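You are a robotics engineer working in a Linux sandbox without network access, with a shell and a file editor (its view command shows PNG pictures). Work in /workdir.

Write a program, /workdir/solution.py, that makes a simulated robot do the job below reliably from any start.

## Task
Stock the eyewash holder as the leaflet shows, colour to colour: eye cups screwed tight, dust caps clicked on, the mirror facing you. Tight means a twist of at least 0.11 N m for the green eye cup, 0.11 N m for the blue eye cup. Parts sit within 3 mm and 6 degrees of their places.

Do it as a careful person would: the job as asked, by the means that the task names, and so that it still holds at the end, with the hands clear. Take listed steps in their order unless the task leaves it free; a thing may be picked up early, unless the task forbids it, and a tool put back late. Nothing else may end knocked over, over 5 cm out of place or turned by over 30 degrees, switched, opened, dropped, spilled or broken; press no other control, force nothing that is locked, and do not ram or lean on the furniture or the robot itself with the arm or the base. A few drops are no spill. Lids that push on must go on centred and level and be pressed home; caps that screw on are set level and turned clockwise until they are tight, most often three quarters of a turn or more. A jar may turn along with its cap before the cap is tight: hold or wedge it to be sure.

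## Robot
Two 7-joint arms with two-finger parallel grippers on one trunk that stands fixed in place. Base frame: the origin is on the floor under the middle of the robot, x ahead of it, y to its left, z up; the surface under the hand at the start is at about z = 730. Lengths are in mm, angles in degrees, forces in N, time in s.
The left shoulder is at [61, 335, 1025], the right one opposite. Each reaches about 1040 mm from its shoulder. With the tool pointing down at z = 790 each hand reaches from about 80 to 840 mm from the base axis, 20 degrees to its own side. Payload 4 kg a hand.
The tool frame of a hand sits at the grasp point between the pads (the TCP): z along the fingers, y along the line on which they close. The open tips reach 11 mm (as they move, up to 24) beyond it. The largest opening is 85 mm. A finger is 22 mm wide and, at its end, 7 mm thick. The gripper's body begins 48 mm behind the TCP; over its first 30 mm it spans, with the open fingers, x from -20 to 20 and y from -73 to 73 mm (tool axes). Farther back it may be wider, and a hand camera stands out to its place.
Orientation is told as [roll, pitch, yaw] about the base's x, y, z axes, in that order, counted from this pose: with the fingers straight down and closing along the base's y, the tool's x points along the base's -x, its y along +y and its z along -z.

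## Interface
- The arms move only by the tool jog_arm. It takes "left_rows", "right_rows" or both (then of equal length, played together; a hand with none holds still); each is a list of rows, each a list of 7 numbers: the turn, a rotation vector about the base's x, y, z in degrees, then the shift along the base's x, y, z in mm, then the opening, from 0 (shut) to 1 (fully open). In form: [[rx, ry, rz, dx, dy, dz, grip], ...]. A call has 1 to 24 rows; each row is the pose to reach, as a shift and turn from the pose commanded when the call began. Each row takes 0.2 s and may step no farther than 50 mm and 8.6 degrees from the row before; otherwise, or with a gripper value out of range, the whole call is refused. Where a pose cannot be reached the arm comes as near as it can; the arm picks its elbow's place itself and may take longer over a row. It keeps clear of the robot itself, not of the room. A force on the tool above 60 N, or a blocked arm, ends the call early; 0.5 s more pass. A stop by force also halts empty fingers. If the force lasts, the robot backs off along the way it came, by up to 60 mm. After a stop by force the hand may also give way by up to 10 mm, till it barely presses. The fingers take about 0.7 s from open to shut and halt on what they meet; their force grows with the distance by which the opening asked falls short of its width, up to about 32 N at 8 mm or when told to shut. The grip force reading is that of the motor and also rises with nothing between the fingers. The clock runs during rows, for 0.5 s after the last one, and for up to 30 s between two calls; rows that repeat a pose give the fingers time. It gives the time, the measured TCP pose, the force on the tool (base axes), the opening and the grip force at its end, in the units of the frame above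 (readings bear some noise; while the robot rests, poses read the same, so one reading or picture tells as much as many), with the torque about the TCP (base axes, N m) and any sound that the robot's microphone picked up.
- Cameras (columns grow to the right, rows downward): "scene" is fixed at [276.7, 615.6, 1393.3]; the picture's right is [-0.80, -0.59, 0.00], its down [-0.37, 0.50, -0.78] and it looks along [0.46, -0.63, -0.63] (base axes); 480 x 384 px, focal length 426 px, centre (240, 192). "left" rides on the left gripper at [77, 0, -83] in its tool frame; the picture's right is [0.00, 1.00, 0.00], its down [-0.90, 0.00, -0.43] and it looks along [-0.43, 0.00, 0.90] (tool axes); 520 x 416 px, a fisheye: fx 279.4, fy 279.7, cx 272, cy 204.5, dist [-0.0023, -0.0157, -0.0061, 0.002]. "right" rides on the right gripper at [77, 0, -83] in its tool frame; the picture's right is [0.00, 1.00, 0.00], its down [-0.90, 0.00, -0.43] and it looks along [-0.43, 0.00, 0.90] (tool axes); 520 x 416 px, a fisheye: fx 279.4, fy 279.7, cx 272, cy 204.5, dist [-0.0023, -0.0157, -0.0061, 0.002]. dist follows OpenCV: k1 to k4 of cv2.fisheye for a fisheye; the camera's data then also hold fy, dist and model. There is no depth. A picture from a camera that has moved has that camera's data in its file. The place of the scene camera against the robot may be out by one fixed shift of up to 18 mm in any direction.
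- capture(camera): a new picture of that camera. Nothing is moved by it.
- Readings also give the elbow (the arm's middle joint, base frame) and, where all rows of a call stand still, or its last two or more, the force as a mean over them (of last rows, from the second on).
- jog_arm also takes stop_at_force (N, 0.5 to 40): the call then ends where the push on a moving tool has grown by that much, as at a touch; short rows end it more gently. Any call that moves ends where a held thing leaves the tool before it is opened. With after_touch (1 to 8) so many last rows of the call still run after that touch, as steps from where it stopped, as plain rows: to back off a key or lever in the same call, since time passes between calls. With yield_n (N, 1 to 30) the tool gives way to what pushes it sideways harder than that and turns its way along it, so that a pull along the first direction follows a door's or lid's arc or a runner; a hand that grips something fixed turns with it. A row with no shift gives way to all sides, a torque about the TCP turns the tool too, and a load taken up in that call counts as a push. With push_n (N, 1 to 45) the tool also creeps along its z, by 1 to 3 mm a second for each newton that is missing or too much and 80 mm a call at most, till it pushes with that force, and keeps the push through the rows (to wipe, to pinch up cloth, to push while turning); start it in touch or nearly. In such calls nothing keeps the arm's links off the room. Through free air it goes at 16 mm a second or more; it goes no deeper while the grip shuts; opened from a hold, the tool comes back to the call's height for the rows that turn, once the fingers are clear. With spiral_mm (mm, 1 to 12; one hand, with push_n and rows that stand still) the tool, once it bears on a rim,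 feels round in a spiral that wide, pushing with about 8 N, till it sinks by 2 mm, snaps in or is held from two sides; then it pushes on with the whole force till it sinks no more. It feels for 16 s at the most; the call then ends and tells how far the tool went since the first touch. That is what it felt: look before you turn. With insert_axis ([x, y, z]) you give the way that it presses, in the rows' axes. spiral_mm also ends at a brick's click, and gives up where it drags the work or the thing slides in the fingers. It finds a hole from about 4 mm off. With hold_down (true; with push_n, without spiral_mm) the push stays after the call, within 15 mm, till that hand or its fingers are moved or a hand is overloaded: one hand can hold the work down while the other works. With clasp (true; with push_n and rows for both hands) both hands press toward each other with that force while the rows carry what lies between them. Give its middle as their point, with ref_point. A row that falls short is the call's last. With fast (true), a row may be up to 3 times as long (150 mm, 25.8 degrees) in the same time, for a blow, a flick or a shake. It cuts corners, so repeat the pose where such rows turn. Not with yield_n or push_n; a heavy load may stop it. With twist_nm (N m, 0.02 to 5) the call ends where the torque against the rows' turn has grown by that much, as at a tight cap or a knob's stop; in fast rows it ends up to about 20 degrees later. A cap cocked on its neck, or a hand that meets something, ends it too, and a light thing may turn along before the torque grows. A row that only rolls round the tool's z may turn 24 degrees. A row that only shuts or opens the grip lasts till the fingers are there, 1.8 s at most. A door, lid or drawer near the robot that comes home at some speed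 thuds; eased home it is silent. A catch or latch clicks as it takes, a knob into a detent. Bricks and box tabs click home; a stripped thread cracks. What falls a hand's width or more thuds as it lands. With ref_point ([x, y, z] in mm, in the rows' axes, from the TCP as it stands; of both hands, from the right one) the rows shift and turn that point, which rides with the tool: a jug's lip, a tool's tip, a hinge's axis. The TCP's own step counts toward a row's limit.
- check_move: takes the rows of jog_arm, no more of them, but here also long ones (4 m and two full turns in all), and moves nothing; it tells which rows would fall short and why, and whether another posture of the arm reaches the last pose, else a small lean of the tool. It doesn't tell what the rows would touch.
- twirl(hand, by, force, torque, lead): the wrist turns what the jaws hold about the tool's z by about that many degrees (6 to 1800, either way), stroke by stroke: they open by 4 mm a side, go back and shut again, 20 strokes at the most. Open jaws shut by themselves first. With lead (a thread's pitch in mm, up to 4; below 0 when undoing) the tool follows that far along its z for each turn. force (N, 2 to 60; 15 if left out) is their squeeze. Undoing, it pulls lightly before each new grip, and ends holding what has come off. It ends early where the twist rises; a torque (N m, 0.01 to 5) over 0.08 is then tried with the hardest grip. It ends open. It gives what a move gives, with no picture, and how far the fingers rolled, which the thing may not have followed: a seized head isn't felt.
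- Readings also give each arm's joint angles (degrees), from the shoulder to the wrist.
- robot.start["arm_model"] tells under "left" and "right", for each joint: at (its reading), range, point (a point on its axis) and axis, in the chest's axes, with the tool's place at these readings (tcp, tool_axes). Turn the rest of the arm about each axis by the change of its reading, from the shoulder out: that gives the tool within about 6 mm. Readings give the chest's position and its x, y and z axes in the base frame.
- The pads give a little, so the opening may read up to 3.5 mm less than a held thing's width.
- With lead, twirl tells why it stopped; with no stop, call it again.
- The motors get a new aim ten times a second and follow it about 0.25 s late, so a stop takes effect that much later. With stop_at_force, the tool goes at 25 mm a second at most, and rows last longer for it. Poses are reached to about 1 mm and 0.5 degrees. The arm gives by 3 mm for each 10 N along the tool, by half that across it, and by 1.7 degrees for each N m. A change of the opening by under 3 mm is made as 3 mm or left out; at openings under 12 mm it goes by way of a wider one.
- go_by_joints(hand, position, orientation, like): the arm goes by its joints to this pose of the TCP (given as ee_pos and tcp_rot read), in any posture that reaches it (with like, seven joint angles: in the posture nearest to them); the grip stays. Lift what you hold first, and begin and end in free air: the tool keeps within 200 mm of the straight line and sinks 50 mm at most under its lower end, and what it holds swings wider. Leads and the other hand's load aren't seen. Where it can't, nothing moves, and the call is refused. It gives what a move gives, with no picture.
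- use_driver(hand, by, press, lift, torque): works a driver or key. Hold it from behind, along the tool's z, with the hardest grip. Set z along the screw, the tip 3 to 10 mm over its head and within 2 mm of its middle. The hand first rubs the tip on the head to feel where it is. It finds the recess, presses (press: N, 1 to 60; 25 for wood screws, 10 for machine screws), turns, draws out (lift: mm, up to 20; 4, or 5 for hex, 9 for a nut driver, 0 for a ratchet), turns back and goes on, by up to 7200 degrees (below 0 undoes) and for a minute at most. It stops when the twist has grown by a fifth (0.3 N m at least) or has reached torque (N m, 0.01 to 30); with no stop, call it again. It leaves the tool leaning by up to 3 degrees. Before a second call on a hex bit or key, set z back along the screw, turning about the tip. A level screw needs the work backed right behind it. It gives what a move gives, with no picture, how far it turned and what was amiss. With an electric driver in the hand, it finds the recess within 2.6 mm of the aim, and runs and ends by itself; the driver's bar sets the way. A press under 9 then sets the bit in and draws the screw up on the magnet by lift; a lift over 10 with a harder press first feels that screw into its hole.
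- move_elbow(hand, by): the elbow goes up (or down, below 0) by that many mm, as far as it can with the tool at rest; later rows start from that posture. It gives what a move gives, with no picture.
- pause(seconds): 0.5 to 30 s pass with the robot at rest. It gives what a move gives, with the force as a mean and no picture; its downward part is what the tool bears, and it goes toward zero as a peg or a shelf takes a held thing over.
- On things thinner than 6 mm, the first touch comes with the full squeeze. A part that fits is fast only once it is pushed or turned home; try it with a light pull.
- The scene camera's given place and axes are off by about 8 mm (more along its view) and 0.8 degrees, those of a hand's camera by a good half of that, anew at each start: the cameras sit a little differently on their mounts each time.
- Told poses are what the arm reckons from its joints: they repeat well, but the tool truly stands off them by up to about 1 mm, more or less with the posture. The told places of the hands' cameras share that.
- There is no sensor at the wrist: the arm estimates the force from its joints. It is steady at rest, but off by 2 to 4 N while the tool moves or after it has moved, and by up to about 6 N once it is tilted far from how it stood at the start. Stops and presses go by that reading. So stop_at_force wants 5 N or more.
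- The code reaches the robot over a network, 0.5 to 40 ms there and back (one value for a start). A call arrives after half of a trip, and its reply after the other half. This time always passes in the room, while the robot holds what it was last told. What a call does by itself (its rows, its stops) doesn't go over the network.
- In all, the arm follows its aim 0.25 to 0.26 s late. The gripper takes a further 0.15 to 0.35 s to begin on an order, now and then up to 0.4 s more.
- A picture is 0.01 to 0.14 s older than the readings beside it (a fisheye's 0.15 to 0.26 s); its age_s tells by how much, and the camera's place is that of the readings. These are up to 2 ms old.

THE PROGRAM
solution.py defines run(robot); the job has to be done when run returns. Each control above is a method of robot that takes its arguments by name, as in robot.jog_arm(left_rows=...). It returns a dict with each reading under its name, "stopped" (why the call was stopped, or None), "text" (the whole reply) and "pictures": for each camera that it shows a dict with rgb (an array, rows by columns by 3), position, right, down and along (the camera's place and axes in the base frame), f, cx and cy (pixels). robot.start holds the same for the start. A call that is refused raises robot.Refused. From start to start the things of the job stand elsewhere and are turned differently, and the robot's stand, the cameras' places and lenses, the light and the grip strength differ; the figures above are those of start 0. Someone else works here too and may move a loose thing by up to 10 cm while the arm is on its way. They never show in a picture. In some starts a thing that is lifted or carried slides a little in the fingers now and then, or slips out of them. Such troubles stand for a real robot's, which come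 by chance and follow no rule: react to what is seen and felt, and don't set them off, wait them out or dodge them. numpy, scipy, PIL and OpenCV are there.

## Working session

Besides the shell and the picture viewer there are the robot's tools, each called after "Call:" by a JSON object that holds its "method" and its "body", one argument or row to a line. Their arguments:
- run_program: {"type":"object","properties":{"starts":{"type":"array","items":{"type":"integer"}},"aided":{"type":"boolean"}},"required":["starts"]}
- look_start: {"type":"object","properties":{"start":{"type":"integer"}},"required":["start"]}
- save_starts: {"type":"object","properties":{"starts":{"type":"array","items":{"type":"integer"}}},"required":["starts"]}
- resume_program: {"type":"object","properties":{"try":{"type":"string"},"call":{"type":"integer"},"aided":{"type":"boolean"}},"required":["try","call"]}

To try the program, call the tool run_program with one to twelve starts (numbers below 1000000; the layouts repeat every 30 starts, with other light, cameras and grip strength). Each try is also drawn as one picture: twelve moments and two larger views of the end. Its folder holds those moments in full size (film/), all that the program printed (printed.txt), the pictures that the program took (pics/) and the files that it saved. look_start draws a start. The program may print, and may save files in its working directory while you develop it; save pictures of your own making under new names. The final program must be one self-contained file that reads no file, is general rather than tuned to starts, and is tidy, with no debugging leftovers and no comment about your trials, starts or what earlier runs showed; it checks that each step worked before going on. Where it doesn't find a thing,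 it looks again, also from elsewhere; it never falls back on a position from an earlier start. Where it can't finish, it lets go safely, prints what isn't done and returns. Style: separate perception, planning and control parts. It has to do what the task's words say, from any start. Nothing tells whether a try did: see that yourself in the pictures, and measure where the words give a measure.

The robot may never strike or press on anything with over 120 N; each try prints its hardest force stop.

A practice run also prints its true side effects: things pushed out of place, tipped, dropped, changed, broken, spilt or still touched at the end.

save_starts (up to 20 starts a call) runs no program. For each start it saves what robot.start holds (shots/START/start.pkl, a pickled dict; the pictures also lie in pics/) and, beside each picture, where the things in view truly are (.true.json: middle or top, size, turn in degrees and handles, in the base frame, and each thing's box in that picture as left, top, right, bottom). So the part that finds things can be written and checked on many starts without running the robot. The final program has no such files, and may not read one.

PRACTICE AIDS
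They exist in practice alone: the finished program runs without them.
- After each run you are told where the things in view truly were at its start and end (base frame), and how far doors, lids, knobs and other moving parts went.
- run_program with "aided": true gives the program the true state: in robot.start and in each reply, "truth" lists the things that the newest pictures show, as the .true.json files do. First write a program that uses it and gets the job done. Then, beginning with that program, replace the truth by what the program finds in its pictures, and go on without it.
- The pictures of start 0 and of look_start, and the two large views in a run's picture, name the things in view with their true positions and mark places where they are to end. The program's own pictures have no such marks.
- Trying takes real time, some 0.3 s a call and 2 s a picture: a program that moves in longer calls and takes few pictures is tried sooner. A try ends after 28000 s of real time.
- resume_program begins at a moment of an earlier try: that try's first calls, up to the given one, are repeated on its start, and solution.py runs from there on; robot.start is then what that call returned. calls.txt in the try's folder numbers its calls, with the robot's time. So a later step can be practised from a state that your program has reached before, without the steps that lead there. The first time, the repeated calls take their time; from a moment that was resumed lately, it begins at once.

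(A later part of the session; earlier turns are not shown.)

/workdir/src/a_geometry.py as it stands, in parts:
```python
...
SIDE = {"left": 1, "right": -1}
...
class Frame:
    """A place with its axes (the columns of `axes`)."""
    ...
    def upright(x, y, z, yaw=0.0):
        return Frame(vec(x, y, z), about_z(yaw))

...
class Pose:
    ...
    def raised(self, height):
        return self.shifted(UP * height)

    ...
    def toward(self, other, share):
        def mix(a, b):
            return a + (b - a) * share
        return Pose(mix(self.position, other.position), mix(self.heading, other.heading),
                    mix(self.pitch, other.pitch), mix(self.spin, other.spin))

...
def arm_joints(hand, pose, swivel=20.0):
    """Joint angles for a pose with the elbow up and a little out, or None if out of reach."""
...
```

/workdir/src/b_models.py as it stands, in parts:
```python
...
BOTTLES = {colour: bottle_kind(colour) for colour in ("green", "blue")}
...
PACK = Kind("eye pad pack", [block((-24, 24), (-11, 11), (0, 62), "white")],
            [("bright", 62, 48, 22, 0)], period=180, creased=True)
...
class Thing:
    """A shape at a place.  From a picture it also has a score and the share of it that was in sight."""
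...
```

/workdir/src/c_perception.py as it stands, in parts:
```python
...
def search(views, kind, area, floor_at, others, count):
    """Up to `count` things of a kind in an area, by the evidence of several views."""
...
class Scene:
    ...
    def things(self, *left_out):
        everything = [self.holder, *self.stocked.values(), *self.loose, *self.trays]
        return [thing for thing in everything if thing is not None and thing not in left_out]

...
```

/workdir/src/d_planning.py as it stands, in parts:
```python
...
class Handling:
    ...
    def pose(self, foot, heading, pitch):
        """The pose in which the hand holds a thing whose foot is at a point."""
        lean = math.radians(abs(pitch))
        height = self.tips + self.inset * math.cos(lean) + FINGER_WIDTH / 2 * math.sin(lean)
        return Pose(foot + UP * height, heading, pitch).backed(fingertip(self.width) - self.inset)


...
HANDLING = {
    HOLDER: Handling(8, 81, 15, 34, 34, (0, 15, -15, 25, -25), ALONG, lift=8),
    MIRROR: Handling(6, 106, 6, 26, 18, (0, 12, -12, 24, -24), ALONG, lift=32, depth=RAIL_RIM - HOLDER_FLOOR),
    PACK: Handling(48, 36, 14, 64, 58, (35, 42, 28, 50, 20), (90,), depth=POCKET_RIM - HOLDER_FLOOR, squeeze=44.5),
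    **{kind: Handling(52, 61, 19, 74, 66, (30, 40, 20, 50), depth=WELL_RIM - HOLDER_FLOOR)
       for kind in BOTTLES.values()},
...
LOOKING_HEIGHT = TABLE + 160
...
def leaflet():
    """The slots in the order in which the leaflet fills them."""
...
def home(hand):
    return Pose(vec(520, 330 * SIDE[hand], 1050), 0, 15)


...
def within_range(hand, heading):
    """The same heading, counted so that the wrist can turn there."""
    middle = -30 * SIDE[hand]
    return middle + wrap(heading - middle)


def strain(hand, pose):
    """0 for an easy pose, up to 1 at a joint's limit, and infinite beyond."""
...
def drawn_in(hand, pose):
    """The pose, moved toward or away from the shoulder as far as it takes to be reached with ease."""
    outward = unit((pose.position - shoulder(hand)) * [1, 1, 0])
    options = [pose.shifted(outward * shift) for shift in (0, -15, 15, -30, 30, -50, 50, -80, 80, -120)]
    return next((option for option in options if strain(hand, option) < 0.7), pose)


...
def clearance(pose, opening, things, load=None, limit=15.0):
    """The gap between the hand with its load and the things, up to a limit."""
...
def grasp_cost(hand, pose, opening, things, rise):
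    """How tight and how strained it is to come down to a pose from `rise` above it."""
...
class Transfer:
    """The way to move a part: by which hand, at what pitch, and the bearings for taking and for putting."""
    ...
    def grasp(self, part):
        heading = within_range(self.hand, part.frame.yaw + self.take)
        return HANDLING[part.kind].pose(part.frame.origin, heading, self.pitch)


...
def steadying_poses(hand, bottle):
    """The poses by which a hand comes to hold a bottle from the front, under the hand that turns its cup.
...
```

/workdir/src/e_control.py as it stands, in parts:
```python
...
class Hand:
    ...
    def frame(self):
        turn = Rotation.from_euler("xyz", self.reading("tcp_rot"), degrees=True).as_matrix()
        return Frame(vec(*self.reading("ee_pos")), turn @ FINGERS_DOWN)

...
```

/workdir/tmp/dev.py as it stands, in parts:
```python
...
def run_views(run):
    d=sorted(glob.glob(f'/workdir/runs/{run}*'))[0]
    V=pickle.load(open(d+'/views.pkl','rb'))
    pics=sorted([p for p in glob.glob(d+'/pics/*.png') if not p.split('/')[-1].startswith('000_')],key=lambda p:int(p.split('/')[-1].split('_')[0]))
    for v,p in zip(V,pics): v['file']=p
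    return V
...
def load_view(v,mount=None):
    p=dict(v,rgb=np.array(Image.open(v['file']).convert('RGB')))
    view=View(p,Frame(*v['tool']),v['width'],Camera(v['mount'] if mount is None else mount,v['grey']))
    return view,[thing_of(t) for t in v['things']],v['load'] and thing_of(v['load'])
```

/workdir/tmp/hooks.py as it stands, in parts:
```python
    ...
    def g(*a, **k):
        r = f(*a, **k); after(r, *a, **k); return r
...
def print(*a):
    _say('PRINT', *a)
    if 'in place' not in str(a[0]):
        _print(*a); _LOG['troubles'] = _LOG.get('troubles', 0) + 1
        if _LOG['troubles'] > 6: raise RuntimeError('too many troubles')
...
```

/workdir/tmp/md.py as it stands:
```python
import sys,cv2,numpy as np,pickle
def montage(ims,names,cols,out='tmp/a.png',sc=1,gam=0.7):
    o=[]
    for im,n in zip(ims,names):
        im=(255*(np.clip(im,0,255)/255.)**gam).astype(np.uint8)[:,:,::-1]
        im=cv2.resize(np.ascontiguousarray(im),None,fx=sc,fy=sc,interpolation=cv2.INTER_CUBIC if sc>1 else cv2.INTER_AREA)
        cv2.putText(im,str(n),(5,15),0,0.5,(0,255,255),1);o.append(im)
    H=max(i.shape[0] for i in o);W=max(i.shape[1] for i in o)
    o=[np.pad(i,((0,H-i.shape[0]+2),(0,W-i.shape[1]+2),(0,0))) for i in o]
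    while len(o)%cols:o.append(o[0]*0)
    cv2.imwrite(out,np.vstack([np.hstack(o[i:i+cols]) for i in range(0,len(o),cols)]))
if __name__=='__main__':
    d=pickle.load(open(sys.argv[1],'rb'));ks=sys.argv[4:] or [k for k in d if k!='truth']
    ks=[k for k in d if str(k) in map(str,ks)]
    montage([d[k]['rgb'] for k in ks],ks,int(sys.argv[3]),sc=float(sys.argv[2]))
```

```bash
cd /workdir && cat src/c_perception.py
```

```text
# ======================================================================================
# Perception
# ======================================================================================

HUES = {"green": 210, "blue": 137, "pink": 21, "yellow": 282}
SATURATIONS = {
    "green": (0.28, 0.42, 9), "blue": (0.3, 0.42, 9), "pink": (0.2, 0.34, 9), "yellow": (0.35, 0.55, 9),
    "pale green": (0.15, 0.25, 0.42), "pale blue": (0.18, 0.24, 0.38), "pale pink": (0.04, 0.12, 9),
    "pale yellow": (0.08, 0.2, 9)}
WHITE_OVER_TABLE = vec(1.13, 1, 0.91)


@dataclass
class Camera:
    """What is learnt about a hand's camera: how far it is off its told place, and how it shows grey."""
    mount: np.ndarray = field(default_factory=lambda: np.zeros(6))
    grey: np.ndarray = None


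class View:
    """A picture of a hand's camera."""

    def __init__(self, picture, tool, opening, camera):
        self.lens, self.camera, self.tones = picture, camera, {}
        self.rgb = cv2.GaussianBlur(np.asarray(picture["rgb"], np.float32), (0, 0), 0.6)
        u, _, v = np.linalg.svd(np.column_stack([picture["right"], picture["down"], picture["along"]]))
        self.told = Frame(vec(*picture["position"]), u @ v)
        self.tool = tool
        self.hand = Thing(gripper(int(round(np.clip(opening, 0, 85)))), tool)
        self.set_mount(camera.mount)

    def set_mount(self, mount):
        self.frame = self.told @ Frame(mount[:3], turned_by(mount[3:]))
        self.eye = self.frame.origin

    def project(self, points):
        local, lens = self.frame.into(points), self.lens
        off_axis = np.hypot(local[..., 0], local[..., 1]) + 1e-9
        angle = np.minimum(np.arctan2(off_axis, local[..., 2]), 1.4)
        scale = angle * np.polyval([*lens["dist"][::-1], 1], angle * angle) / off_axis
        return np.stack([lens["f"] * scale * local[..., 0] + lens["cx"],
                         lens["fy"] * scale * local[..., 1] + lens["cy"]], -1)

    def covers(self, pixels):
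        """Which pixels lie in the picture and within the lens's bright circle."""
        rows, columns = self.rgb.shape[:2]
        inside = np.all((pixels > 4) & (pixels < [columns - 5, rows - 5]), -1)
        return inside & (np.linalg.norm(pixels - [self.lens["cx"], self.lens["cy"]], axis=-1) < 268)

    def sees(self, points, things=()):
        """Which points are in the picture, with neither the hand nor one of the things before them."""
        sight = points - self.eye
        distance = np.linalg.norm(sight, axis=1)
        rays = sight / distance[:, None]
        seen = self.covers(self.project(points))
        for thing in (self.hand, *things):
            seen[seen] = thing.depth(self.eye, rays[seen]) > distance[seen] - 1.0
        return seen

    @cached_property
    def slopes(self):
        return [cv2.Sobel(cv2.GaussianBlur(self.rgb, (0, 0), 0.8), -1, *way, scale=0.25) for way in ((1, 0), (0, 1))]

    @cached_property
    def shades(self):
        """Hue, saturation and brightness (1 for the table) of each pixel."""
        balanced = cv2.GaussianBlur(self.rgb, (0, 0), 0.7) / self.camera.grey.astype(np.float32) + 0.08
        red, blue = np.log(balanced[..., 0] / balanced[..., 1]), np.log(balanced[..., 2] / balanced[..., 1])
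        return np.degrees(np.arctan2(blue, red)), np.hypot(red, blue), balanced.mean(2) / 1.08

    def tone(self, colour):
        """How well each pixel has a colour, from 0 to 1."""
        if colour not in self.tones:
            hue, saturation, brightness = self.shades
            if colour == "bright":
                tone = ramp(saturation, 0.2, 0.08) * np.log(brightness + 0.3)
            elif colour == "white":
                tone = ramp(saturation, 0.13, 0.07) * ramp(brightness, 0.5, 0.75)
            else:
                faint, clear, most = SATURATIONS[colour]
                tone = (ramp(np.abs(wrap(hue - HUES[colour.split()[-1]])), 38, 20)
                        * ramp(saturation, faint, clear) * ramp(saturation, most + 0.12, most))
                if colour.startswith("pale"):
                    tone *= ramp(brightness, 0.6, 0.85)
            self.tones[colour] = tone.astype(np.float32)
        return self.tones[colour]


def grey_from_table(views):
    """How a camera shows a grey as bright as the table, whose colour is the commonest one on it."""
    spots = level_grid((440, 900), (-500, 500), 25.0, TABLE).reshape(-1, 3)
    colours = np.vstack([sample(view.rgb, view.project(spots[view.sees(spots)])) for view in views])
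    chroma = np.log(colours + 3)
    chroma -= chroma.mean(1, keepdims=True)
    alike = np.linalg.norm(chroma[::4, None] - chroma, axis=2) < 0.04
    return np.median(colours[alike[alike.sum(1).argmax()]], 0) * WHITE_OVER_TABLE


def level_grid(x_range, y_range, step, height):
    x, y = np.meshgrid(np.arange(*x_range, step), np.arange(*y_range, step), indexing="ij")
    return np.stack([x, y, np.full_like(x, height)], -1)


def sample(image, pixels):
    """Values of an image between its pixels."""
    flat = np.asarray(pixels, np.float32).reshape(-1, 2)
    padded = np.resize(flat, (-(-len(flat) // 1024), 1024, 2))
    values = cv2.remap(image, padded, None, cv2.INTER_LINEAR)
    return values.reshape(-1, *image.shape[2:])[:len(flat)].reshape(*np.shape(pixels)[:-1], *image.shape[2:])


def outline(view, thing, others=()):
    """Points where the thing should show an edge and the edges' directions, both in the thing's frame,
    and the share of its edges that nothing else hides."""
    kind, eye = thing.kind, thing.frame.into(view.eye)
    pixel = np.linalg.norm(eye - kind.middle) / view.lens["f"]
    starts, ends = (np.vstack(e) for e in zip(*(s.edges(eye) for s in kind.solids if s.traced)))
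    spans = np.linalg.norm(np.cross(ends - starts, unit(starts - eye)), axis=1)
    if kind is MIRROR:  # only its narrow ends tell where it is lengthwise
        spans *= np.where(np.linalg.norm(ends - starts, axis=1) < 8, 10, 1)
    marks = np.arange(0.5, spans.sum(), max(1.6 * pixel, spans.sum() / 900))
    edge = np.searchsorted(np.cumsum(spans), marks)
    points = ends[edge] + (starts - ends)[edge] * ((np.cumsum(spans)[edge] - marks) / spans[edge])[:, None]
    along = unit(ends - starts)[edge]
    across = unit(np.cross(along, points - eye)) * 0.35
    distance = np.linalg.norm(points - eye, axis=1)
    (depth_a, solid_a, normal_a), (depth_b, solid_b, normal_b) = (
        kind.cast(eye, unit(points + side * across - eye)) for side in (-1, 1))
    depth_a, depth_b = np.minimum(depth_a, 1e4), np.minimum(depth_b, 1e4)
    colours = np.array([str(s.colour) for s in kind.solids])
    unhidden = np.maximum(depth_a, depth_b) > distance - 1.0
    shows = (colours[solid_a] != colours[solid_b]) | (np.maximum(depth_a, depth_b) > distance + 5)
    if kind.creased:
        shows |= np.abs(normal_a[:, 2] - normal_b[:, 2]) > 0.6
    keep = unhidden & shows & (np.minimum(depth_a, depth_b) < 1e4)
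    if kind.stand:
        keep &= thing.frame.out(points)[:, 2] > TABLE + TRAY_FLOOR + kind.stand
    whole = max(1, keep.sum())
    for side in (-1, 1):
        keep[keep] = view.sees(thing.frame.out(points[keep] + side * across[keep] * 6 * pixel), others)
    return points[keep], along[keep], keep.sum() / whole


def edge_normals(view, points, along):
    pixels = view.project(points)
    tangent = unit(view.project(points + 0.1 * along) - pixels)
    return pixels, np.stack([tangent[..., 1], -tangent[..., 0]], -1)


def edge_contrast(view, frame, points, along, shifts):
    """For each shift of an outline: how much contrast the picture has across it."""
    normals = edge_normals(view, frame.out(points), along @ frame.axes.T)[1]
    pixels = view.project(frame.out(points) + shifts[:, None])
    across = sum(sample(slope, pixels) * normals[:, [k]] for k, slope in enumerate(view.slopes))
    return np.sqrt(np.minimum(np.linalg.norm(across, axis=-1), 25)).mean(-1)


def find_edges(view, pixels, normals, reach):
    """Look for an edge to either side of each pixel: its offset along the normal and its contrast."""
    step = 0.25
    offsets = np.arange(-reach - 1, reach + 1.01, step)
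    aside = np.stack([normals[:, 1], -normals[:, 0]], -1)[:, None]
    line = pixels[:, None] + offsets[None, :, None] * normals[:, None]
    profile = sum(sample(view.rgb, line + k * aside) for k in (-0.7, 0, 0.7)) / 3
    slope = np.linalg.norm(profile[:, 6:] - profile[:, :-6], axis=2)
    before, at, after = slope[:, :-2], slope[:, 1:-1], slope[:, 2:]
    offsets = offsets[4:-4]
    peaks = np.where((at >= before) & (at > after), np.sqrt(at) * np.exp(-0.7 * (offsets / reach) ** 2), 0)
    each, best = np.arange(len(pixels)), peaks.argmax(1)
    before, at, after = before[each, best], at[each, best], after[each, best]
    fine = np.clip((before - after) / (2 * (before - 2 * at + after) - 1e-9), -1, 1)
    return offsets[best] + step * fine, np.where(peaks[each, best] > 0, at, 0)


class Matches:
    """The edges of a picture that belong to a thing's outline."""

    def __init__(self, view, frame, points, along, reach):
        self.view, self.points = view, points
        pixels, self.normals = edge_normals(view, frame.out(points), along @ frame.axes.T)
        self.offset, self.contrast = find_edges(view, pixels, self.normals, reach)
        self.pixels = pixels + self.normals * self.offset[:, None]
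        self.weight = np.clip((self.contrast - 4) / 14, 0, 1) ** 0.5

    def errors(self, frame):
        return ((self.view.project(frame.out(self.points)) - self.pixels) * self.normals).sum(1) * self.weight


def displaced(frame, amounts, freedoms, pivot):
    """The frame after a motion: `freedoms` has one row (shift, turn about the pivot) for each amount."""
    motion = amounts @ freedoms
    turn = turned_by(motion[3:])
    return Frame(pivot + turn @ (frame.origin - pivot) + motion[:3], turn @ frame.axes)


def solve(errors, count, softness):
    """Robust least squares for some amounts that are expected to be of the order of 1."""
    def all_errors(amounts):
        misfit = errors(amounts) / softness
        return np.r_[np.sign(misfit) * np.sqrt(np.log1p(misfit ** 2)) * softness, 0.5 * amounts]
    return least_squares(all_errors, np.zeros(count), max_nfev=8, diff_step=None).x


def on_table(kind):
    """The ways in which a standing thing may be off: two shifts and, unless it is round, a turn."""
    return np.diag([10.0, 10, 0, 0, 0, 15])[[0, 1, 5] if kind.period else [0, 1]]


def fit(view, thing, freedoms, others=(), pivot=None):
    """Move a thing until its outline lies on the picture's edges."""
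    frame, pivot = thing.frame, thing.middle if pivot is None else pivot
    points, along, in_sight = outline(view, thing, others)
    if len(points) < 12:
        return Thing(thing.kind, frame, 0.0, 0.0)
    for reach in (3.0, 2.0, 1.5):
        matches = Matches(view, frame, points, along, reach)
        total = solve(lambda a: matches.errors(displaced(thing.frame, a, freedoms, pivot)), len(freedoms), reach / 4)
        frame = displaced(thing.frame, total, freedoms, pivot)
    matches = Matches(view, frame, points, along, 1.5)
    return Thing(thing.kind, frame, float(np.mean(matches.weight * np.exp(-matches.offset ** 2))), in_sight)


def calibrate(views):
    """Find how far a camera is off its told place from where it sees the open gripper; give the misfit too.

    In the mean of several pictures the gripper stays sharp while the background fades.
    """
    picture = dict(views[0].lens, rgb=np.mean([view.lens["rgb"] for view in views], 0))
    view = View(picture, views[0].tool, FULL_OPENING, Camera())
    ends = np.vstack([GRIPPER_EDGES, GRIPPER_EDGES * [1, -1, 1]])
    points = np.linspace(ends[:, 0], ends[:, 1], 10).reshape(-1, 3)
    along = np.tile(unit(ends[:, 1] - ends[:, 0]), (10, 1))
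    shifts = np.mgrid[-9:9.1:0.9, -9:9.1:0.9, -15:15.1:1.5].reshape(3, -1).T
    contrast = edge_contrast(view, view.tool, points[::3], along[::3], -shifts @ view.told.axes.T)
    view.set_mount(np.r_[shifts[contrast.argmax()], 0, 0, 0])
    scale = vec(4, 4, 4, 0.4, 0.4, 0.4)

    def errors(amounts):
        view.set_mount(amounts * scale)
        return matches.errors(view.tool)

    for reach, softness in ((3.0, 3.0), (2.0, 0.5), (1.5, 0.4)):
        matches = Matches(view, view.tool, points, along, reach)
        found = solve(errors, 6, softness)
        misfit = float(np.median(np.abs(errors(found))))
    return found * scale, misfit


def surface(view, thing, others=()):
    """Points of the thing that the camera should see, by their colours, in the thing's frame."""
    points, normals, owner = thing.kind.skin(max(3.0, round(thing.kind.radius / 14)))
    squareness = (unit(thing.frame.into(view.eye) - points) * normals).sum(1)
    shown = squareness > 0.35
    shown[shown] = view.sees(thing.frame.out(points[shown]), (thing, *others))
    colours = np.array([solid.colour for solid in thing.kind.solids])[owner]
    groups = {colour: points[shown & (colours == colour)] for colour in set(colours[shown])}
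    return {colour: group[::1 + len(group) // 60] for colour, group in groups.items() if len(group) >= 6}


def colour_agreement(view, groups, place):
    """How well the picture has the expected colours; `place` puts points of the thing into the room."""
    shares = [sample(view.tone(colour), view.project(place(points))).mean(-1) for colour, points in groups.items()]
    return (np.min(shares, 0) + np.mean(shares, 0)) / 2 if shares else 0.0


@lru_cache(maxsize=None)
def key_patterns(kind, step):
    """The turns to try for a kind, and for each one pattern a key patch: plus inside, minus around it."""
    gap = kind.key[0][2] / 25
    rim = gap + max(7.0, 2.5 * gap)
    half = max(math.hypot(length / 2, width / 2 + abs(y)) for _, _, length, width, y in kind.key) + rim + step
    x, y = np.mgrid[-math.ceil(half / step):math.ceil(half / step) + 1,
                    -math.ceil(half / step):math.ceil(half / step) + 1] * step

    def pattern(yaw, length, width, offset):
        u, v = np.tensordot(about_z(yaw)[:2, :2].T, [x, y], 1)
        beyond = np.hypot(u, v) - length / 2
        if kind.period:
            beyond = np.maximum(np.abs(u) - length / 2, np.abs(v - offset) - width / 2)
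        inside, to_gap, to_rim = (ramp(beyond, edge + step / 2, edge - step / 2) for edge in (0, gap, rim))
        return (inside / inside.sum() - (to_rim - to_gap) / (to_rim - to_gap).sum()).astype(np.float32)

    yaws = np.arange(-180, kind.period - 180, 7.5) if kind.period else [-90]
    return yaws, [[pattern(yaw, *patch[2:]) for patch in kind.key] for yaw in yaws]


def sightings(view, kind, area, floor, count, others):
    """The places in an area where the key patches of a kind stand out the most."""
    step = max(2.5, kind.radius / 36)
    yaws, patterns = key_patterns(kind, step)
    border = len(patterns[0][0]) // 2
    wider = [(low - border * step, high + border * step) for low, high in area]
    grids = [level_grid(*wider, step, floor + height) for _, height, *_ in kind.key]
    pixels = [view.project(grid) for grid in grids]
    maps = [sample(view.tone(colour), at) * view.covers(at) for (colour, *_), at in zip(kind.key, pixels)]
    responses = [sum(cv2.matchTemplate(m, p, cv2.TM_CCORR) for m, p in zip(maps, turned)) / len(maps)
                 for turned in patterns]
    best, turn = np.max(responses, 0), np.argmax(responses, 0)
    places = grids[0][border:-border, border:-border]
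    apart = 2 * round(kind.key[0][2] / step / 3) + 1
    peaks = np.argwhere((best >= cv2.dilate(best, np.ones((apart, apart)))) & (best > 0.04))
    peaks = peaks[np.argsort(-best[tuple(peaks.T)])][:12 * count]
    peaks = peaks[view.sees(places[tuple(peaks.T)], others)][:count]
    return [Thing(kind, Frame.upright(*places[i, j, :2], floor, yaws[turn[i, j]])) for i, j in peaks]


def nudge(view, thing, others, frames, shifts):
    """Try a thing in some frames, each with many shifts, and keep what suits colours and edges best."""
    groups, (points, along, _) = surface(view, thing, others), outline(view, thing, others)
    if len(points) < 12:
        return thing
    points, along = points[::1 + len(points) // 120], along[::1 + len(points) // 120]
    options = []
    for frame in frames:
        agreement = colour_agreement(view, groups, lambda p, f=frame: f.out(p) + shifts[:, None])
        merit = edge_contrast(view, frame, points, along, shifts) * (0.3 + agreement)
        options.append((merit.max(), frame.shifted(shifts[merit.argmax()])))
    return Thing(thing.kind, max(options, key=lambda option: option[0])[1])


def spread(span, first, second):
    """A square of shifts along two directions."""
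    steps = np.linspace(-span, span, 13)
    return np.array([a * first + b * second for a in steps for b in steps])


def measure(view, thing, others=(), span=9.0):
    """Find exactly where a thing stands that is known roughly, and score how well it shows there."""
    if span:
        turns = (-3, 0, 3) if thing.kind.period else (0,)
        frames = [Frame(thing.frame.origin, about_z(turn) @ thing.frame.axes) for turn in turns]
        thing = nudge(view, thing, others, frames, spread(span, *thing.frame.axes.T[:2]))
    return rated(view, fit(view, thing, on_table(thing.kind), others), others)


def rated(view, thing, others=()):
    """Take the colours into a fitted thing's score.  It counts against it if some are out of sight."""
    groups = surface(view, thing, others)
    agreement = colour_agreement(view, groups, thing.frame.out)
    if len(groups) < len({solid.colour for solid in thing.kind.solids}):
        agreement *= 0.7
    return replace(thing, score=float(thing.score * agreement))


def detect(view, kind, area, floor_at, others=(), count=4):
    """Things of a kind that seem to stand in an area, the likeliest first."""
    found = []
    for thing in sightings(view, kind, area, floor_at(None), count, others):
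        rise = floor_at(thing.frame.origin) - thing.frame.origin[2]
        sight = thing.frame.origin + UP * kind.key[0][1] - view.eye
        found.append(measure(view, Thing(kind, thing.frame.shifted(sight * rise / sight[2])), others))
    return sorted(found, key=lambda thing: -thing.merit)


def cross_check(views, thing, others):
    """Score a thing by all the views that should show it."""
    seen = [measure(view, thing, others, span=0) for view in views if np.linalg.norm(thing.middle - view.eye) < 520]
    weights = np.array([float(ramp(s.in_sight, 0.3, 0.8)) for s in seen])
    scores = np.array([s.score * (s.apart(thing) < 6) for s in seen])
    return Thing(thing.kind, thing.frame, math.sqrt(thing.merit * (weights @ scores) / (weights.sum() + 0.5)))


def has_its_band(views, thing, others):
    """Bottles differ only in their bands: whether no other bottle suits the pictures better."""
    if thing.kind not in BOTTLES.values():
        return True
    return thing.kind is max(BOTTLES.values(), key=lambda k: cross_check(views, replace(thing, kind=k), others).score)


def overlap(a, b):
    """Whether two things would stand in each other."""
    return b.kind.distance(b.frame.into(a.frame.out(a.kind.skin(12.0)[0])), 0.0) < -3 or (
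        a.kind is b.kind and a.apart(b) < a.kind.key[0][2] * 0.7)


def search(views, kind, area, floor_at, others, count):
    """Up to `count` things of a kind in an area, by the evidence of several views."""
    candidates = []
    for view in views:
        nearby = [(max(low, middle - 400), min(high, middle + 400)) for (low, high), middle in zip(area, view.eye)]
        if all(high - low > 30 for low, high in nearby):
            candidates += detect(view, kind, nearby, floor_at, others, count + 2)
    distinct = []
    for thing in sorted(candidates, key=lambda thing: -thing.merit):
        if thing.merit > 0.12 and not any(overlap(thing, other) for other in (*others, *distinct)):
            distinct.append(thing)
    checked = [cross_check(views, thing, others) for thing in distinct[:count + 3]]
    return sorted(checked, key=lambda thing: -thing.score)[:count]


WORKING_AREA = ((400, 960), (-560, 560))
SEEN, FAINT = 0.25, 0.12


class Scene:
    """What is known to be on the table."""

    def __init__(self):
        self.holder, self.trays, self.loose, self.stocked = None, [], [], {}

    def things(self, *left_out):
        everything = [self.holder, *self.stocked.values(), *self.loose, *self.trays]
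        return [thing for thing in everything if thing is not None and thing not in left_out]

    def tray_under(self, point):
        return next((tray for tray in self.trays if np.all(np.abs(tray.frame.into(point)[:2]) < TRAY.high[:2])), None)

    def floor_at(self, point):
        return TABLE + TRAY_FLOOR * (point is None or self.tray_under(point) is not None)

    def put_holder(self, frame):
        """Note a new place of the holder; what is in it goes along."""
        if self.holder is None:
            self.holder = Thing(HOLDER, frame)
        change = frame @ self.holder.frame.inverse()
        for thing in (self.holder, *self.stocked.values()):
            moved = change @ thing.frame
            thing.frame = Frame.upright(*moved.origin, moved.yaw)

    def find_holder(self, views, area=WORKING_AREA):
        found = [thing for view in views for thing in detect(view, HOLDER, area, lambda _: TABLE, count=2)]
        best = max(found, key=lambda thing: thing.merit, default=None)
        if best is None or best.merit < SEEN:
            return False
        self.put_holder(best.frame)
        return True

    def find_trays(self, views):
        found = search(views, TRAY, ((400, 790), WORKING_AREA[1]), lambda _: TABLE, [self.holder], 2)
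        self.trays = [tray for tray in found if tray.score > SEEN]
        return len(self.trays) == 2

    def find_parts(self, views, wanted):
        """Look for so many loose parts of each kind, on the trays first; tell whether all were found."""
        self.loose = [part for part in self.loose
                      if cross_check(views, replace(part, score=0.5), self.things(part, *self.trays)).score > SEEN]
        front = min(tray.frame.origin[0] for tray in self.trays) - TRAY.high[1] - 40
        table = ((front, WORKING_AREA[0][1]), WORKING_AREA[1])
        for kind in sorted(wanted, key=lambda kind: -kind.height):
            missing = wanted[kind] - sum(part.kind is kind for part in self.loose)
            others, found = self.things(*self.trays), []
            if missing > 0 and kind not in BOTTLES.values():
                for tray in self.trays:
                    area = [(middle - 135, middle + 135) for middle in tray.frame.origin[:2]]
                    found += [part for part in search(views, kind, area, self.floor_at, others, missing)
                              if part.score > 0.18 and self.tray_under(part.frame.origin)]
            if len(found) < missing:
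                found += [part for part in search(views, kind, table, self.floor_at, others + found, missing + 1)
                          if part.score > SEEN and has_its_band(views, part, others)]
            self.loose += [self._squared(part) for part in sorted(found, key=lambda part: -part.score)[:missing]]
        return not wanted - Counter(part.kind for part in self.loose)

    def _squared(self, part):
        """The part with its front toward the robot; round parts are taken to be turned like their tray."""
        tray = self.tray_under(part.frame.origin)
        yaw = tray.frame.yaw if tray and not part.kind.period else part.frame.yaw
        return Thing(part.kind, Frame.upright(*part.frame.origin, wrap(yaw + 90, 180) - 90), part.score)

    def follow(self, view, thing, hiding=()):
        """Measure a thing anew, and look around for it if it has gone; tell whether it was seen."""
        others = [*self.things(thing, *self.trays), *hiding]
        seen = measure(view, thing, others)
        stayed = seen.apart(thing) < 4 and min(seen.score, seen.in_sight) > FAINT
        if not stayed and seen.merit < SEEN + 0.1 and thing not in self.stocked.values():
            area = [(middle - 130, middle + 130) for middle in thing.frame.origin[:2]]
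            floor_at = self.floor_at if thing is not self.holder else lambda _: TABLE
            around = [found for found in detect(view, thing.kind, area, floor_at, others, 6)
                      if found.merit > max(SEEN + 0.1, 1.5 * seen.merit)
                      and not any(overlap(found, other) for other in others if other not in self.stocked.values())]
            if around:
                seen = around[0] if thing is self.holder else self._squared(around[0])
        if not stayed and seen.merit < SEEN:
            return False
        if thing is self.holder:
            self.put_holder(seen.frame)
        else:
            thing.frame = seen.frame
        return True

    def misses(self, view, thing):
        """Whether a view should show a thing well, and does not."""
        seen = measure(view, thing, self.things(thing, *self.trays), span=3)
        return seen.in_sight > 0.4 and seen.score < FAINT / 2

    def follow_around(self, view, part):
        """Measure a loose part anew, with whatever is near it and well in sight."""
        for thing in (self.holder, *self.loose):
            near = thing is not part and thing.apart(part) < 80 + thing.kind.radius
            if near and outline(view, thing, self.things(thing, *self.trays))[2] > 0.7:
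                self.follow(view, thing)
        return self.follow(view, part)
```

```bash
cd /workdir && cat tmp/dev.py tmp/slides.py tmp/sub.py; for r in runs/02[4-7]_*; do python tmp/slides.py $r 2>/dev/null | grep -v "blue eyewash bottle" | head -4 | cut -c1-170; done
```

```text
import sys,glob,pickle,time,re
sys.path.insert(0,'/workdir/tmp')
from md import montage
exec(compile(''.join(open(f).read() for f in sorted(glob.glob('/workdir/src/[a-z]_*.py'))),'sol','exec'))
np.set_printoptions(suppress=True,precision=2,linewidth=200)
FILES=sorted(glob.glob('/workdir/runs/01[89]*/data.pkl'))
def kind_of(n):
    c=n.split()[0]
    return HOLDER if 'holder' in n else BOTTLES[c] if 'bottle' in n else CUPS[c] if 'cup' in n else CAPS[c] if 'cap' in n else PODS[c] if 'pod' in n else PACK if 'pack' in n else MIRROR
def true_things(T):
    return [Thing(kind_of(t['name']),Frame.upright(*t['centre'][:2],t['foot_top_z'][0],t['yaw'])) for t in T]
def mkview(p,cam=None): return View(p,Frame(*p['tool']),p['width'],cam or Camera())
def draw(view,things,others=(),sc=3,box=None,gain=1.3):
    P=[view.project(t.frame.out(outline(view,t,[o for o in others if o is not t])[0])) for t in things];P=np.vstack(P)
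    if box is None:
        c=view.project(things[0].middle) if len(P)==0 else (P.min(0)+P.max(0))/2;box=(c[0]-150/sc*1.0,c[1]-150/sc,300/sc,300/sc)
    x,y,w,h=box;M=np.array([[sc,0,-x*sc],[0,sc,-y*sc]],float)
    im=cv2.warpAffine(np.asarray(view.lens['rgb']),M,(int(w*sc),int(h*sc)),flags=cv2.INTER_CUBIC).astype(np.float32)*gain
    for u,v in (P-[x,y])*sc:
        if 0<=u<im.shape[1]-1 and 0<=v<im.shape[0]-1: im[int(round(v)),int(round(u))]=(255,0,0)
    return im
def grid_init(view,t,span=12,step=2):
    pts,al,_=outline(view,t);best=None
    if len(pts)<10: return t
    ch=view.rgb[...,0];P,N,own=t.kind.skin(4.)
    k=np.array([t.kind.solids[i].colour in('yellow','pink') for i in own])&(N[:,2]>.9);P=t.frame.out(P[k])
    g=np.arange(-span,span+.1,step);D=np.array([[a,b,0] for a in g for b in g])
    s=sample(ch,view.project(P[None]+D[:,None])).mean(1)
    return Thing(t.kind,t.frame.shifted(D[s.argmax()]))
KINDS={k.name:k for k in [HOLDER,TRAY,MIRROR,PACK,*BOTTLES.values(),*CUPS.values(),*CAPS.values(),*PODS.values()]}
from PIL import Image
def run_views(run):
    d=sorted(glob.glob(f'/workdir/runs/{run}*'))[0]
    V=pickle.load(open(d+'/views.pkl','rb'))
    pics=sorted([p for p in glob.glob(d+'/pics/*.png') if not p.split('/')[-1].startswith('000_')],key=lambda p:int(p.split('/')[-1].split('_')[0]))
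    for v,p in zip(V,pics): v['file']=p
    return V
def thing_of(t): return Thing(KINDS[t[0]],Frame(t[1],t[2]))
def load_view(v,mount=None):
    p=dict(v,rgb=np.array(Image.open(v['file']).convert('RGB')))
    view=View(p,Frame(*v['tool']),v['width'],Camera(v['mount'] if mount is None else mount,v['grey']))
    return view,[thing_of(t) for t in v['things']],v['load'] and thing_of(v['load'])
import sys,re,glob,numpy as np
for d in sorted(glob.glob(f'/workdir/runs/{sys.argv[1]}*')):
    ref=None;out=[];n=0
    for l in open(d+'/log.txt'):
        if 'choose' in l: ref=None
        m=re.search(r'v(\d+)\]   TRUE (.*) off\(tool\) \[(.*)\] dz (\S+) tilt (\S+) w (\S+)',l)
        if m:
            o=np.array(m[3].split(),float)
            if ref is None: ref=o;n+=1;w0=m[6]
            elif np.linalg.norm(o-ref)>1.8 or float(m[5])>1: out.append(f'  v{m[1]} {m[2]} {(o-ref).round(1)} dz {m[4]} tilt {m[5]} w {w0}>{m[6]}')
    print(d[-11:],n,'carries');print('\n'.join(out))
def sub(p,pairs):
    p='/workdir/src/'+p if '/' not in p else p
    s=open(p).read()
    for a,b in pairs:
        if isinstance(a,tuple):
            i=s.index(a[0]);j=s.index(a[1],i) if a[1] else len(s);s=s[:i]+b+s[j:]
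        else:
            assert s.count(a)==1,(p,a,s.count(a));s=s.replace(a,b)
    open(p,'w').write(s)
```

```bash
cd /workdir && for d in runs/02[3-7]_*; do n=$(grep -c "TRUE" $d/log.txt); echo "== $d $n"; python - $d <<'E'
import sys,re,numpy as np
last=None
for l in open(sys.argv[1]+'/log.txt'):
    if 'choose' in l: what=l.split('choose ')[1].split(' [')[0]
    m=re.search(r'v(\d+)\]   TRUE (.*) off\(tool\) \[(.*)\] dz (\S+) tilt (\S+) w (\S+)',l)
    if m and not (what.startswith('blue') and 'bottle' not in what):
        o=np.array(m[3].split(),float);key=(what,round(float(m[4])/2),round(float(m[5])/3))
        if (abs(float(m[4]))>2.6 or float(m[5])>2 or np.linalg.norm(o)>3.5) and key!=last: print('  v'+m[1],what,o,'dz',m[4],'tilt',m[5],'w',m[6])
        last=key
E
done 2>&1 | grep -v " 0$" | cut -c1-150
```

```text
grep: runs/023_start28/log.txt: No such file or directory
== runs/023_start28 
Traceback (most recent call last):
  File "<stdin>", line 3, in <module>
FileNotFoundError: [Errno 2] No such file or directory: 'runs/023_start28/log.txt'
== runs/025_start4 39
== runs/025_start5 51
== runs/026_start13 23
  v40 green eye cup [ 3.9  0.4 -4.4] dz 4.4 tilt 90 w 34.8
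  v41 green eye cup [3.2 0.5 2.7] dz -2.7 tilt 59 w 34.8
  v64 mirror [-8.7  2.5 -1.9] dz -0.0 tilt 3 w 6.4
  v65 mirror [-8.2  1.4 -1. ] dz -0.8 tilt 1 w 6.0
== runs/026_start14 52
== runs/026_start15 63
  v17 blue bottle [-2.3 -0.3  5.4] dz -5.8 tilt 0 w 50.4
  v122 eye pad pack [-2.9  0.3  6.5] dz -7.0 tilt 6 w 47.6
  v123 eye pad pack [-3.1  0.   6. ] dz -6.7 tilt 5 w 47.6
  v125 eye pad pack [-2.4 -0.6  3.6] dz -4.3 tilt 6 w 47.6
== runs/026_start17 51
== runs/026_start18 61
== runs/026_start4 58
== runs/026_start8 55
== runs/026_start9 9
== runs/027_start13 32
== runs/027_start14 34
== runs/027_start22 34
== runs/027_start23 34
  v10 green bottle [-10.3  -0.6  18.2] dz -20.9 tilt 0 w 50.1
== runs/027_start24 33
== runs/027_start9 36
```

```bash
cd /workdir && cat > tmp/t_route.py <<'E'
exec(open('/workdir/tmp/dev.py').read())
for run,iv,xy in (('027_start13',87,(606.5,-441.6)),('027_start24',88,(692.1,-381.9))):
    V=run_views(run);view,things,_=load_view(V[iv])
    part=min((t for t in things if t.kind is PACK),key=lambda t:np.linalg.norm(t.frame.origin[:2]-xy))
    tr=Transfer('right',42,90,90,0);g=tr.grasp(part);print(g,strain('right',g),arm_joints('right',g))
    e=g.raised(max(45,LOOKING_HEIGHT-g.position[2]));print(e.position,strain('right',e),arm_joints('right',e));e=drawn_in('right',e);print(e.position,strain('right',e))
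    s=home('right')
    for sh in np.linspace(0,1,9): p=s.toward(e,sh);print(round(sh,2),round(strain('right',p),2),arm_joints('right',p),round(clearance(p,85,things),1))
E
OMP_NUM_THREADS=1 python tmp/t_route.py
```

```text
Pose(position=array([ 601.62, -442.8 ,  793.35]), heading=14.189978944327663, pitch=42, spin=0.0) 0.7353049877258357 [ -45.04   47.74  -27.53  120.17 -150.9    17.88 -164.71]
[ 601.62 -442.8   890.  ] inf [-50.86  34.88 -35.46 117.94 -99.71   6.6  138.5 ]
[ 601.62 -442.8   890.  ] inf
0.0 0.0 [-45.44  17.5  -59.92  95.78  20.57  61.49 -19.05] 15.0
0.12 0.0 [-48.46  17.97 -59.9  100.34  21.77  53.4  -16.38] 15.0
0.25 0.0 [-50.45  18.78 -58.58 104.56  22.84  45.09 -13.44] 15.0
0.38 0.0 [-51.44  20.01 -56.   108.37  23.69  36.59 -10.08] 15.0
0.5 0.0 [-51.64  21.73 -52.4  111.68  24.03  28.    -5.97] 15.0
0.62 0.43 [-51.37  24.05 -48.17 114.4   23.05  19.46  -0.24] 15.0
0.75 0.84 [-50.99  27.03 -43.71 116.42  17.36  11.23  10.5 ] 15.0
0.88 inf [-50.76  30.66 -39.39 117.63 -17.82   4.5   51.03] 15.0
1.0 inf [-50.86  34.88 -35.46 117.94 -99.71   6.6  138.5 ] 15.0
Pose(position=array([ 687.27, -383.28,  793.35]), heading=16.311796811745097, pitch=42, spin=0.0) 0.8482860559266696 [ -31.99   50.7   -26.23  107.57 -158.75   11.03 -164.76]
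[ 687.27 -383.28  890.  ] inf [-35.61  39.6  -31.64 105.53 -37.05   3.15  69.47]
[ 687.27 -383.28  890.  ] inf
0.0 0.0 [-45.44  17.5  -59.92  95.78  20.57  61.49 -19.05] 15.0
0.12 0.0 [-44.17  18.83 -56.73  98.6   22.11  53.83 -17.02] 15.0
0.25 0.0 [-42.65  20.49 -53.11 101.14  23.61  46.03 -14.92] 15.0
0.38 0.0 [-41.02  22.54 -49.23 103.31  25.06  38.14 -12.69] 15.0
0.5 0.0 [-39.44  25.03 -45.28 105.03  26.33  30.25 -10.18] 15.0
0.62 0.28 [-38.05  28.   -41.44 106.2   27.08  22.48  -7.02] 15.0
0.75 0.65 [-36.93  31.45 -37.84 106.73  26.2   14.96  -2.11] 15.0
0.88 inf [-36.13  35.33 -34.56 106.53  18.71   7.94   9.52] 15.0
1.0 inf [-35.61  39.6  -31.64 105.53 -37.05   3.15  69.47] 15.0
```

```bash
cd /workdir && cat > tmp/t_route.py <<'E'
exec(open('/workdir/tmp/dev.py').read())
for run,iv,xy in (('027_start13',87,(606.5,-441.6)),('027_start24',88,(692.1,-381.9))):
    V=run_views(run);view,things,_=load_view(V[iv]);holder=things[0]
    part=min((t for t in things if t.kind is PACK),key=lambda t:np.linalg.norm(t.frame.origin[:2]-xy))
    seat=holder.frame@leaflet()[16].seat;h=HANDLING[PACK];others=[t for t in things if t is not part]
    for hand in SIDE:
      for pitch in (0,10,15,20,24,28,35,42,50):
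        tk=h.pose(part.frame.origin,within_range(hand,part.frame.yaw+90),pitch);pt=h.pose(seat.origin,within_range(hand,seat.yaw+90),pitch)
        J=lambda p:None if arm_joints(hand,p) is None else arm_joints(hand,p)[4:6].round()
        print(hand,pitch,'take %.1f'%grasp_cost(hand,tk,h.opening,others,16),J(tk),J(tk.raised(97)),'put %.1f'%grasp_cost(hand,pt,h.release,others,48),'gap %.1f'%min(clearance(pt.raised(z),h.release,others) for z in (0,20,45)),J(pt),J(pt.raised(110)))
for hand in SIDE:
    for y in (-60,0,60):
        b=Thing(BOTTLES['green'],Frame.upright(597,y-112*SIDE[hand],738))
        print(hand,y,[arm_joints(hand,p)[4:].round() for p in steadying_poses(hand,b)])
E
OMP_NUM_THREADS=1 python tmp/t_route.py; grep -h "choose eye pad" runs/02[67]*/log.txt | sed 's/.*choose//' | cut -c1-100 | sort -u | head -40
```

```text
left 0 take inf None None put inf gap -6.5 [20. 81.] [ 20. 100.]
left 10 take inf None None put inf gap -6.5 [31. 67.] [28. 80.]
left 15 take inf None None put inf gap -5.8 [37. 62.] [33. 74.]
left 20 take inf None None put inf gap -1.9 [44. 58.] [39. 69.]
left 24 take inf None None put 7.4 gap 3.2 [50. 56.] [44. 66.]
left 28 take inf None None put 5.5 gap 4.4 [57. 54.] [50. 64.]
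left 35 take inf None None put 4.8 gap 5.0 [69. 54.] [60. 62.]
left 42 take inf None None put 3.1 gap 7.8 [80. 56.] [71. 62.]
left 50 take inf None None put 2.5 gap 9.7 [90. 61.] [82. 64.]
right 0 take 2.0 [25. 53.] [21. 65.] put inf gap -6.5 [28. 47.] [21. 62.]
right 10 take 2.0 [26. 37.] [20. 50.] put inf gap -6.5 [44. 34.] [30. 49.]
right 15 take 2.0 [26. 29.] [19. 42.] put inf gap -5.8 [57. 30.] [37. 43.]
right 20 take 3.5 [28. 21.] [17. 34.] put inf gap -1.9 [74. 28.] [46. 38.]
right 24 take 4.8 [29. 14.] [16. 28.] put 7.4 gap 3.2 [90. 28.] [56. 35.]
right 28 take inf [32.  7.] [13. 21.] put 5.5 gap 4.4 [105.  30.] [67. 33.]
right 35 take inf [-157.    5.] [-4. 10.] put 4.8 gap 5.0 [124.  39.] [89. 34.]
right 42 take 5.6 [-151.   18.] [-99.   7.] put 4.3 gap 7.8 [136.  51.] [109.  39.]
right 50 take 5.0 [-147.   32.] [-134.   19.] put 5.6 gap 9.7 [143.  67.] [125.  51.]
left 0 take inf None None put inf gap -6.5 [21. 70.] [19. 84.]
left 10 take inf None None put inf gap -6.6 [33. 58.] [29. 71.]
left 15 take inf None None put inf gap -5.8 [40. 54.] [34. 66.]
left 20 take inf None None put inf gap -1.9 [48. 51.] [41. 62.]
left 24 take inf None None put 7.4 gap 3.2 [55. 49.] [47. 60.]
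left 28 take inf None None put 4.9 gap 4.9 [63. 49.] [53. 58.]
left 35 take inf None None put 4.4 gap 5.5 [76. 50.] [64. 57.]
left 42 take inf None None put 3.1 gap 7.8 [87. 53.] [75. 58.]
left 50 take inf None None put 2.4 gap 10.1 [97. 59.] [87. 61.]
right 0 take 2.0 [22. 64.] [20. 76.] put inf gap -6.5 [27. 49.] [21. 63.]
right 10 take 2.0 [23. 46.] [19. 58.] put inf gap -6.6 [43. 37.] [31. 52.]
right 15 take 2.0 [23. 38.] [18. 50.] put inf gap -5.8 [55. 33.] [38. 47.]
right 20 take 2.0 [24. 29.] [18. 41.] put inf gap -1.9 [70. 31.] [47. 42.]
right 24 take 3.3 [25. 22.] [17. 34.] put 7.4 gap 3.2 [83. 31.] [55. 40.]
right 28 take 4.7 [27. 14.] [16. 27.] put 4.9 gap 4.9 [95. 33.] [65. 38.]
right 35 take inf [50.  2.] [12. 15.] put 4.4 gap 5.5 [113.  40.] [84. 39.]
right 42 take 5.8 [-159.   11.] [-36.   3.] put 3.5 gap 7.8 [124.  51.] [100.  44.]
right 50 take 5.5 [-154.   26.] [-143.   14.] put 5.1 gap 10.1 [132.  65.] [114.  54.]
left -60 [array([57., 75.,  9.]), array([132.,  53.,  36.]), array([135.,  48.,  39.])]
left 0 [array([59., 70.,  7.]), array([140.,  56.,  30.]), array([144.,  51.,  32.])]
left 60 [array([62., 66.,  7.]), array([148.,  59.,  25.]), array([152.,  54.,  28.])]
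right -60 [array([62., 66.,  7.]), array([148.,  59.,  25.]), array([152.,  54.,  28.])]
right 0 [array([59., 70.,  7.]), array([140.,  56.,  30.]), array([144.,  51.,  32.])]
right 60 [array([57., 75.,  9.]), array([132.,  53.,  36.]), array([135.,  48.,  39.])]
 eye pad pack [ 556.1 -295.7  734. ] Transfer(hand='right', pitch=35, take=90, put=90, cost=7.098629
 eye pad pack [ 578.6 -307.4  734. ] Transfer(hand='right', pitch=35, take=90, put=90, cost=np.float
 eye pad pack [ 589.1 -424.9  734. ] Transfer(hand='right', pitch=35, take=90, put=90, cost=np.float
 eye pad pack [ 606.5 -441.6  734. ] Transfer(hand='right', pitch=42, take=90, put=90, cost=np.float
 eye pad pack [ 606.6 -278.   734. ] Transfer(hand='right', pitch=42, take=90, put=90, cost=5.715606
 eye pad pack [ 650.1 -352.2  734. ] Transfer(hand='right', pitch=42, take=90, put=90, cost=np.float
 eye pad pack [ 659.4 -312.5  734. ] Transfer(hand='right', pitch=42, take=90, put=90, cost=5.522397
 eye pad pack [ 664.9 -331.1  734. ] Transfer(hand='right', pitch=42, take=90, put=90, cost=np.float
 eye pad pack [ 675.4 -362.   734. ] Transfer(hand='right', pitch=35, take=90, put=90, cost=np.float
 eye pad pack [ 675.6 -362.   734. ] Transfer(hand='right', pitch=42, take=90, put=90, cost=np.float
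 eye pad pack [ 678.9 -392.7  734. ] Transfer(hand='right', pitch=42, take=90, put=90, cost=np.float
 eye pad pack [ 692.1 -381.9  734. ] Transfer(hand='right', pitch=42, take=90, put=90, cost=np.float
 eye pad pack [442.7 -75.1 730. ] Transfer(hand='right', pitch=35, take=90, put=90, cost=np.float64(
 eye pad pack [552.9 324.2 734. ] Transfer(hand='left', pitch=35, take=90, put=90, cost=np.float64(7
 eye pad pack [567.1 393.6 734. ] Transfer(hand='left', pitch=35, take=90, put=90, cost=np.float64(9
 eye pad pack [605.8 242.6 734. ] Transfer(hand='left', pitch=42, take=90, put=90, cost=5.5875618004
 eye pad pack [611.  347.3 734. ] Transfer(hand='left', pitch=42, take=90, put=90, cost=np.float64(7
 eye pad pack [616.9 299.9 734. ] Transfer(hand='left', pitch=42, take=90, put=90, cost=np.float64(7
 eye pad pack [655.  369.9 734. ] Transfer(hand='left', pitch=42, take=90, put=90, cost=np.float64(8
 eye pad pack [656.3 289.4 734. ] Transfer(hand='left', pitch=42, take=90, put=90, cost=5.6218656781
 eye pad pack [656.3 289.7 734. ] Transfer(hand='left', pitch=42, take=90, put=90, cost=5.7041316433
 eye pad pack [659.8 291.5 734. ] Transfer(hand='left', pitch=42, take=90, put=90, cost=5.5441990434
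 eye pad pack [660.7 347.8 734. ] Transfer(hand='left', pitch=42, take=90, put=90, cost=np.float64(5
 eye pad pack [669.6 297.9 734. ] Transfer(hand='left', pitch=42, take=90, put=90, cost=5.7101113833
 eye pad pack [698.3 324.3 734. ] Transfer(hand='left', pitch=42, take=90, put=90, cost=5.6156237956
```

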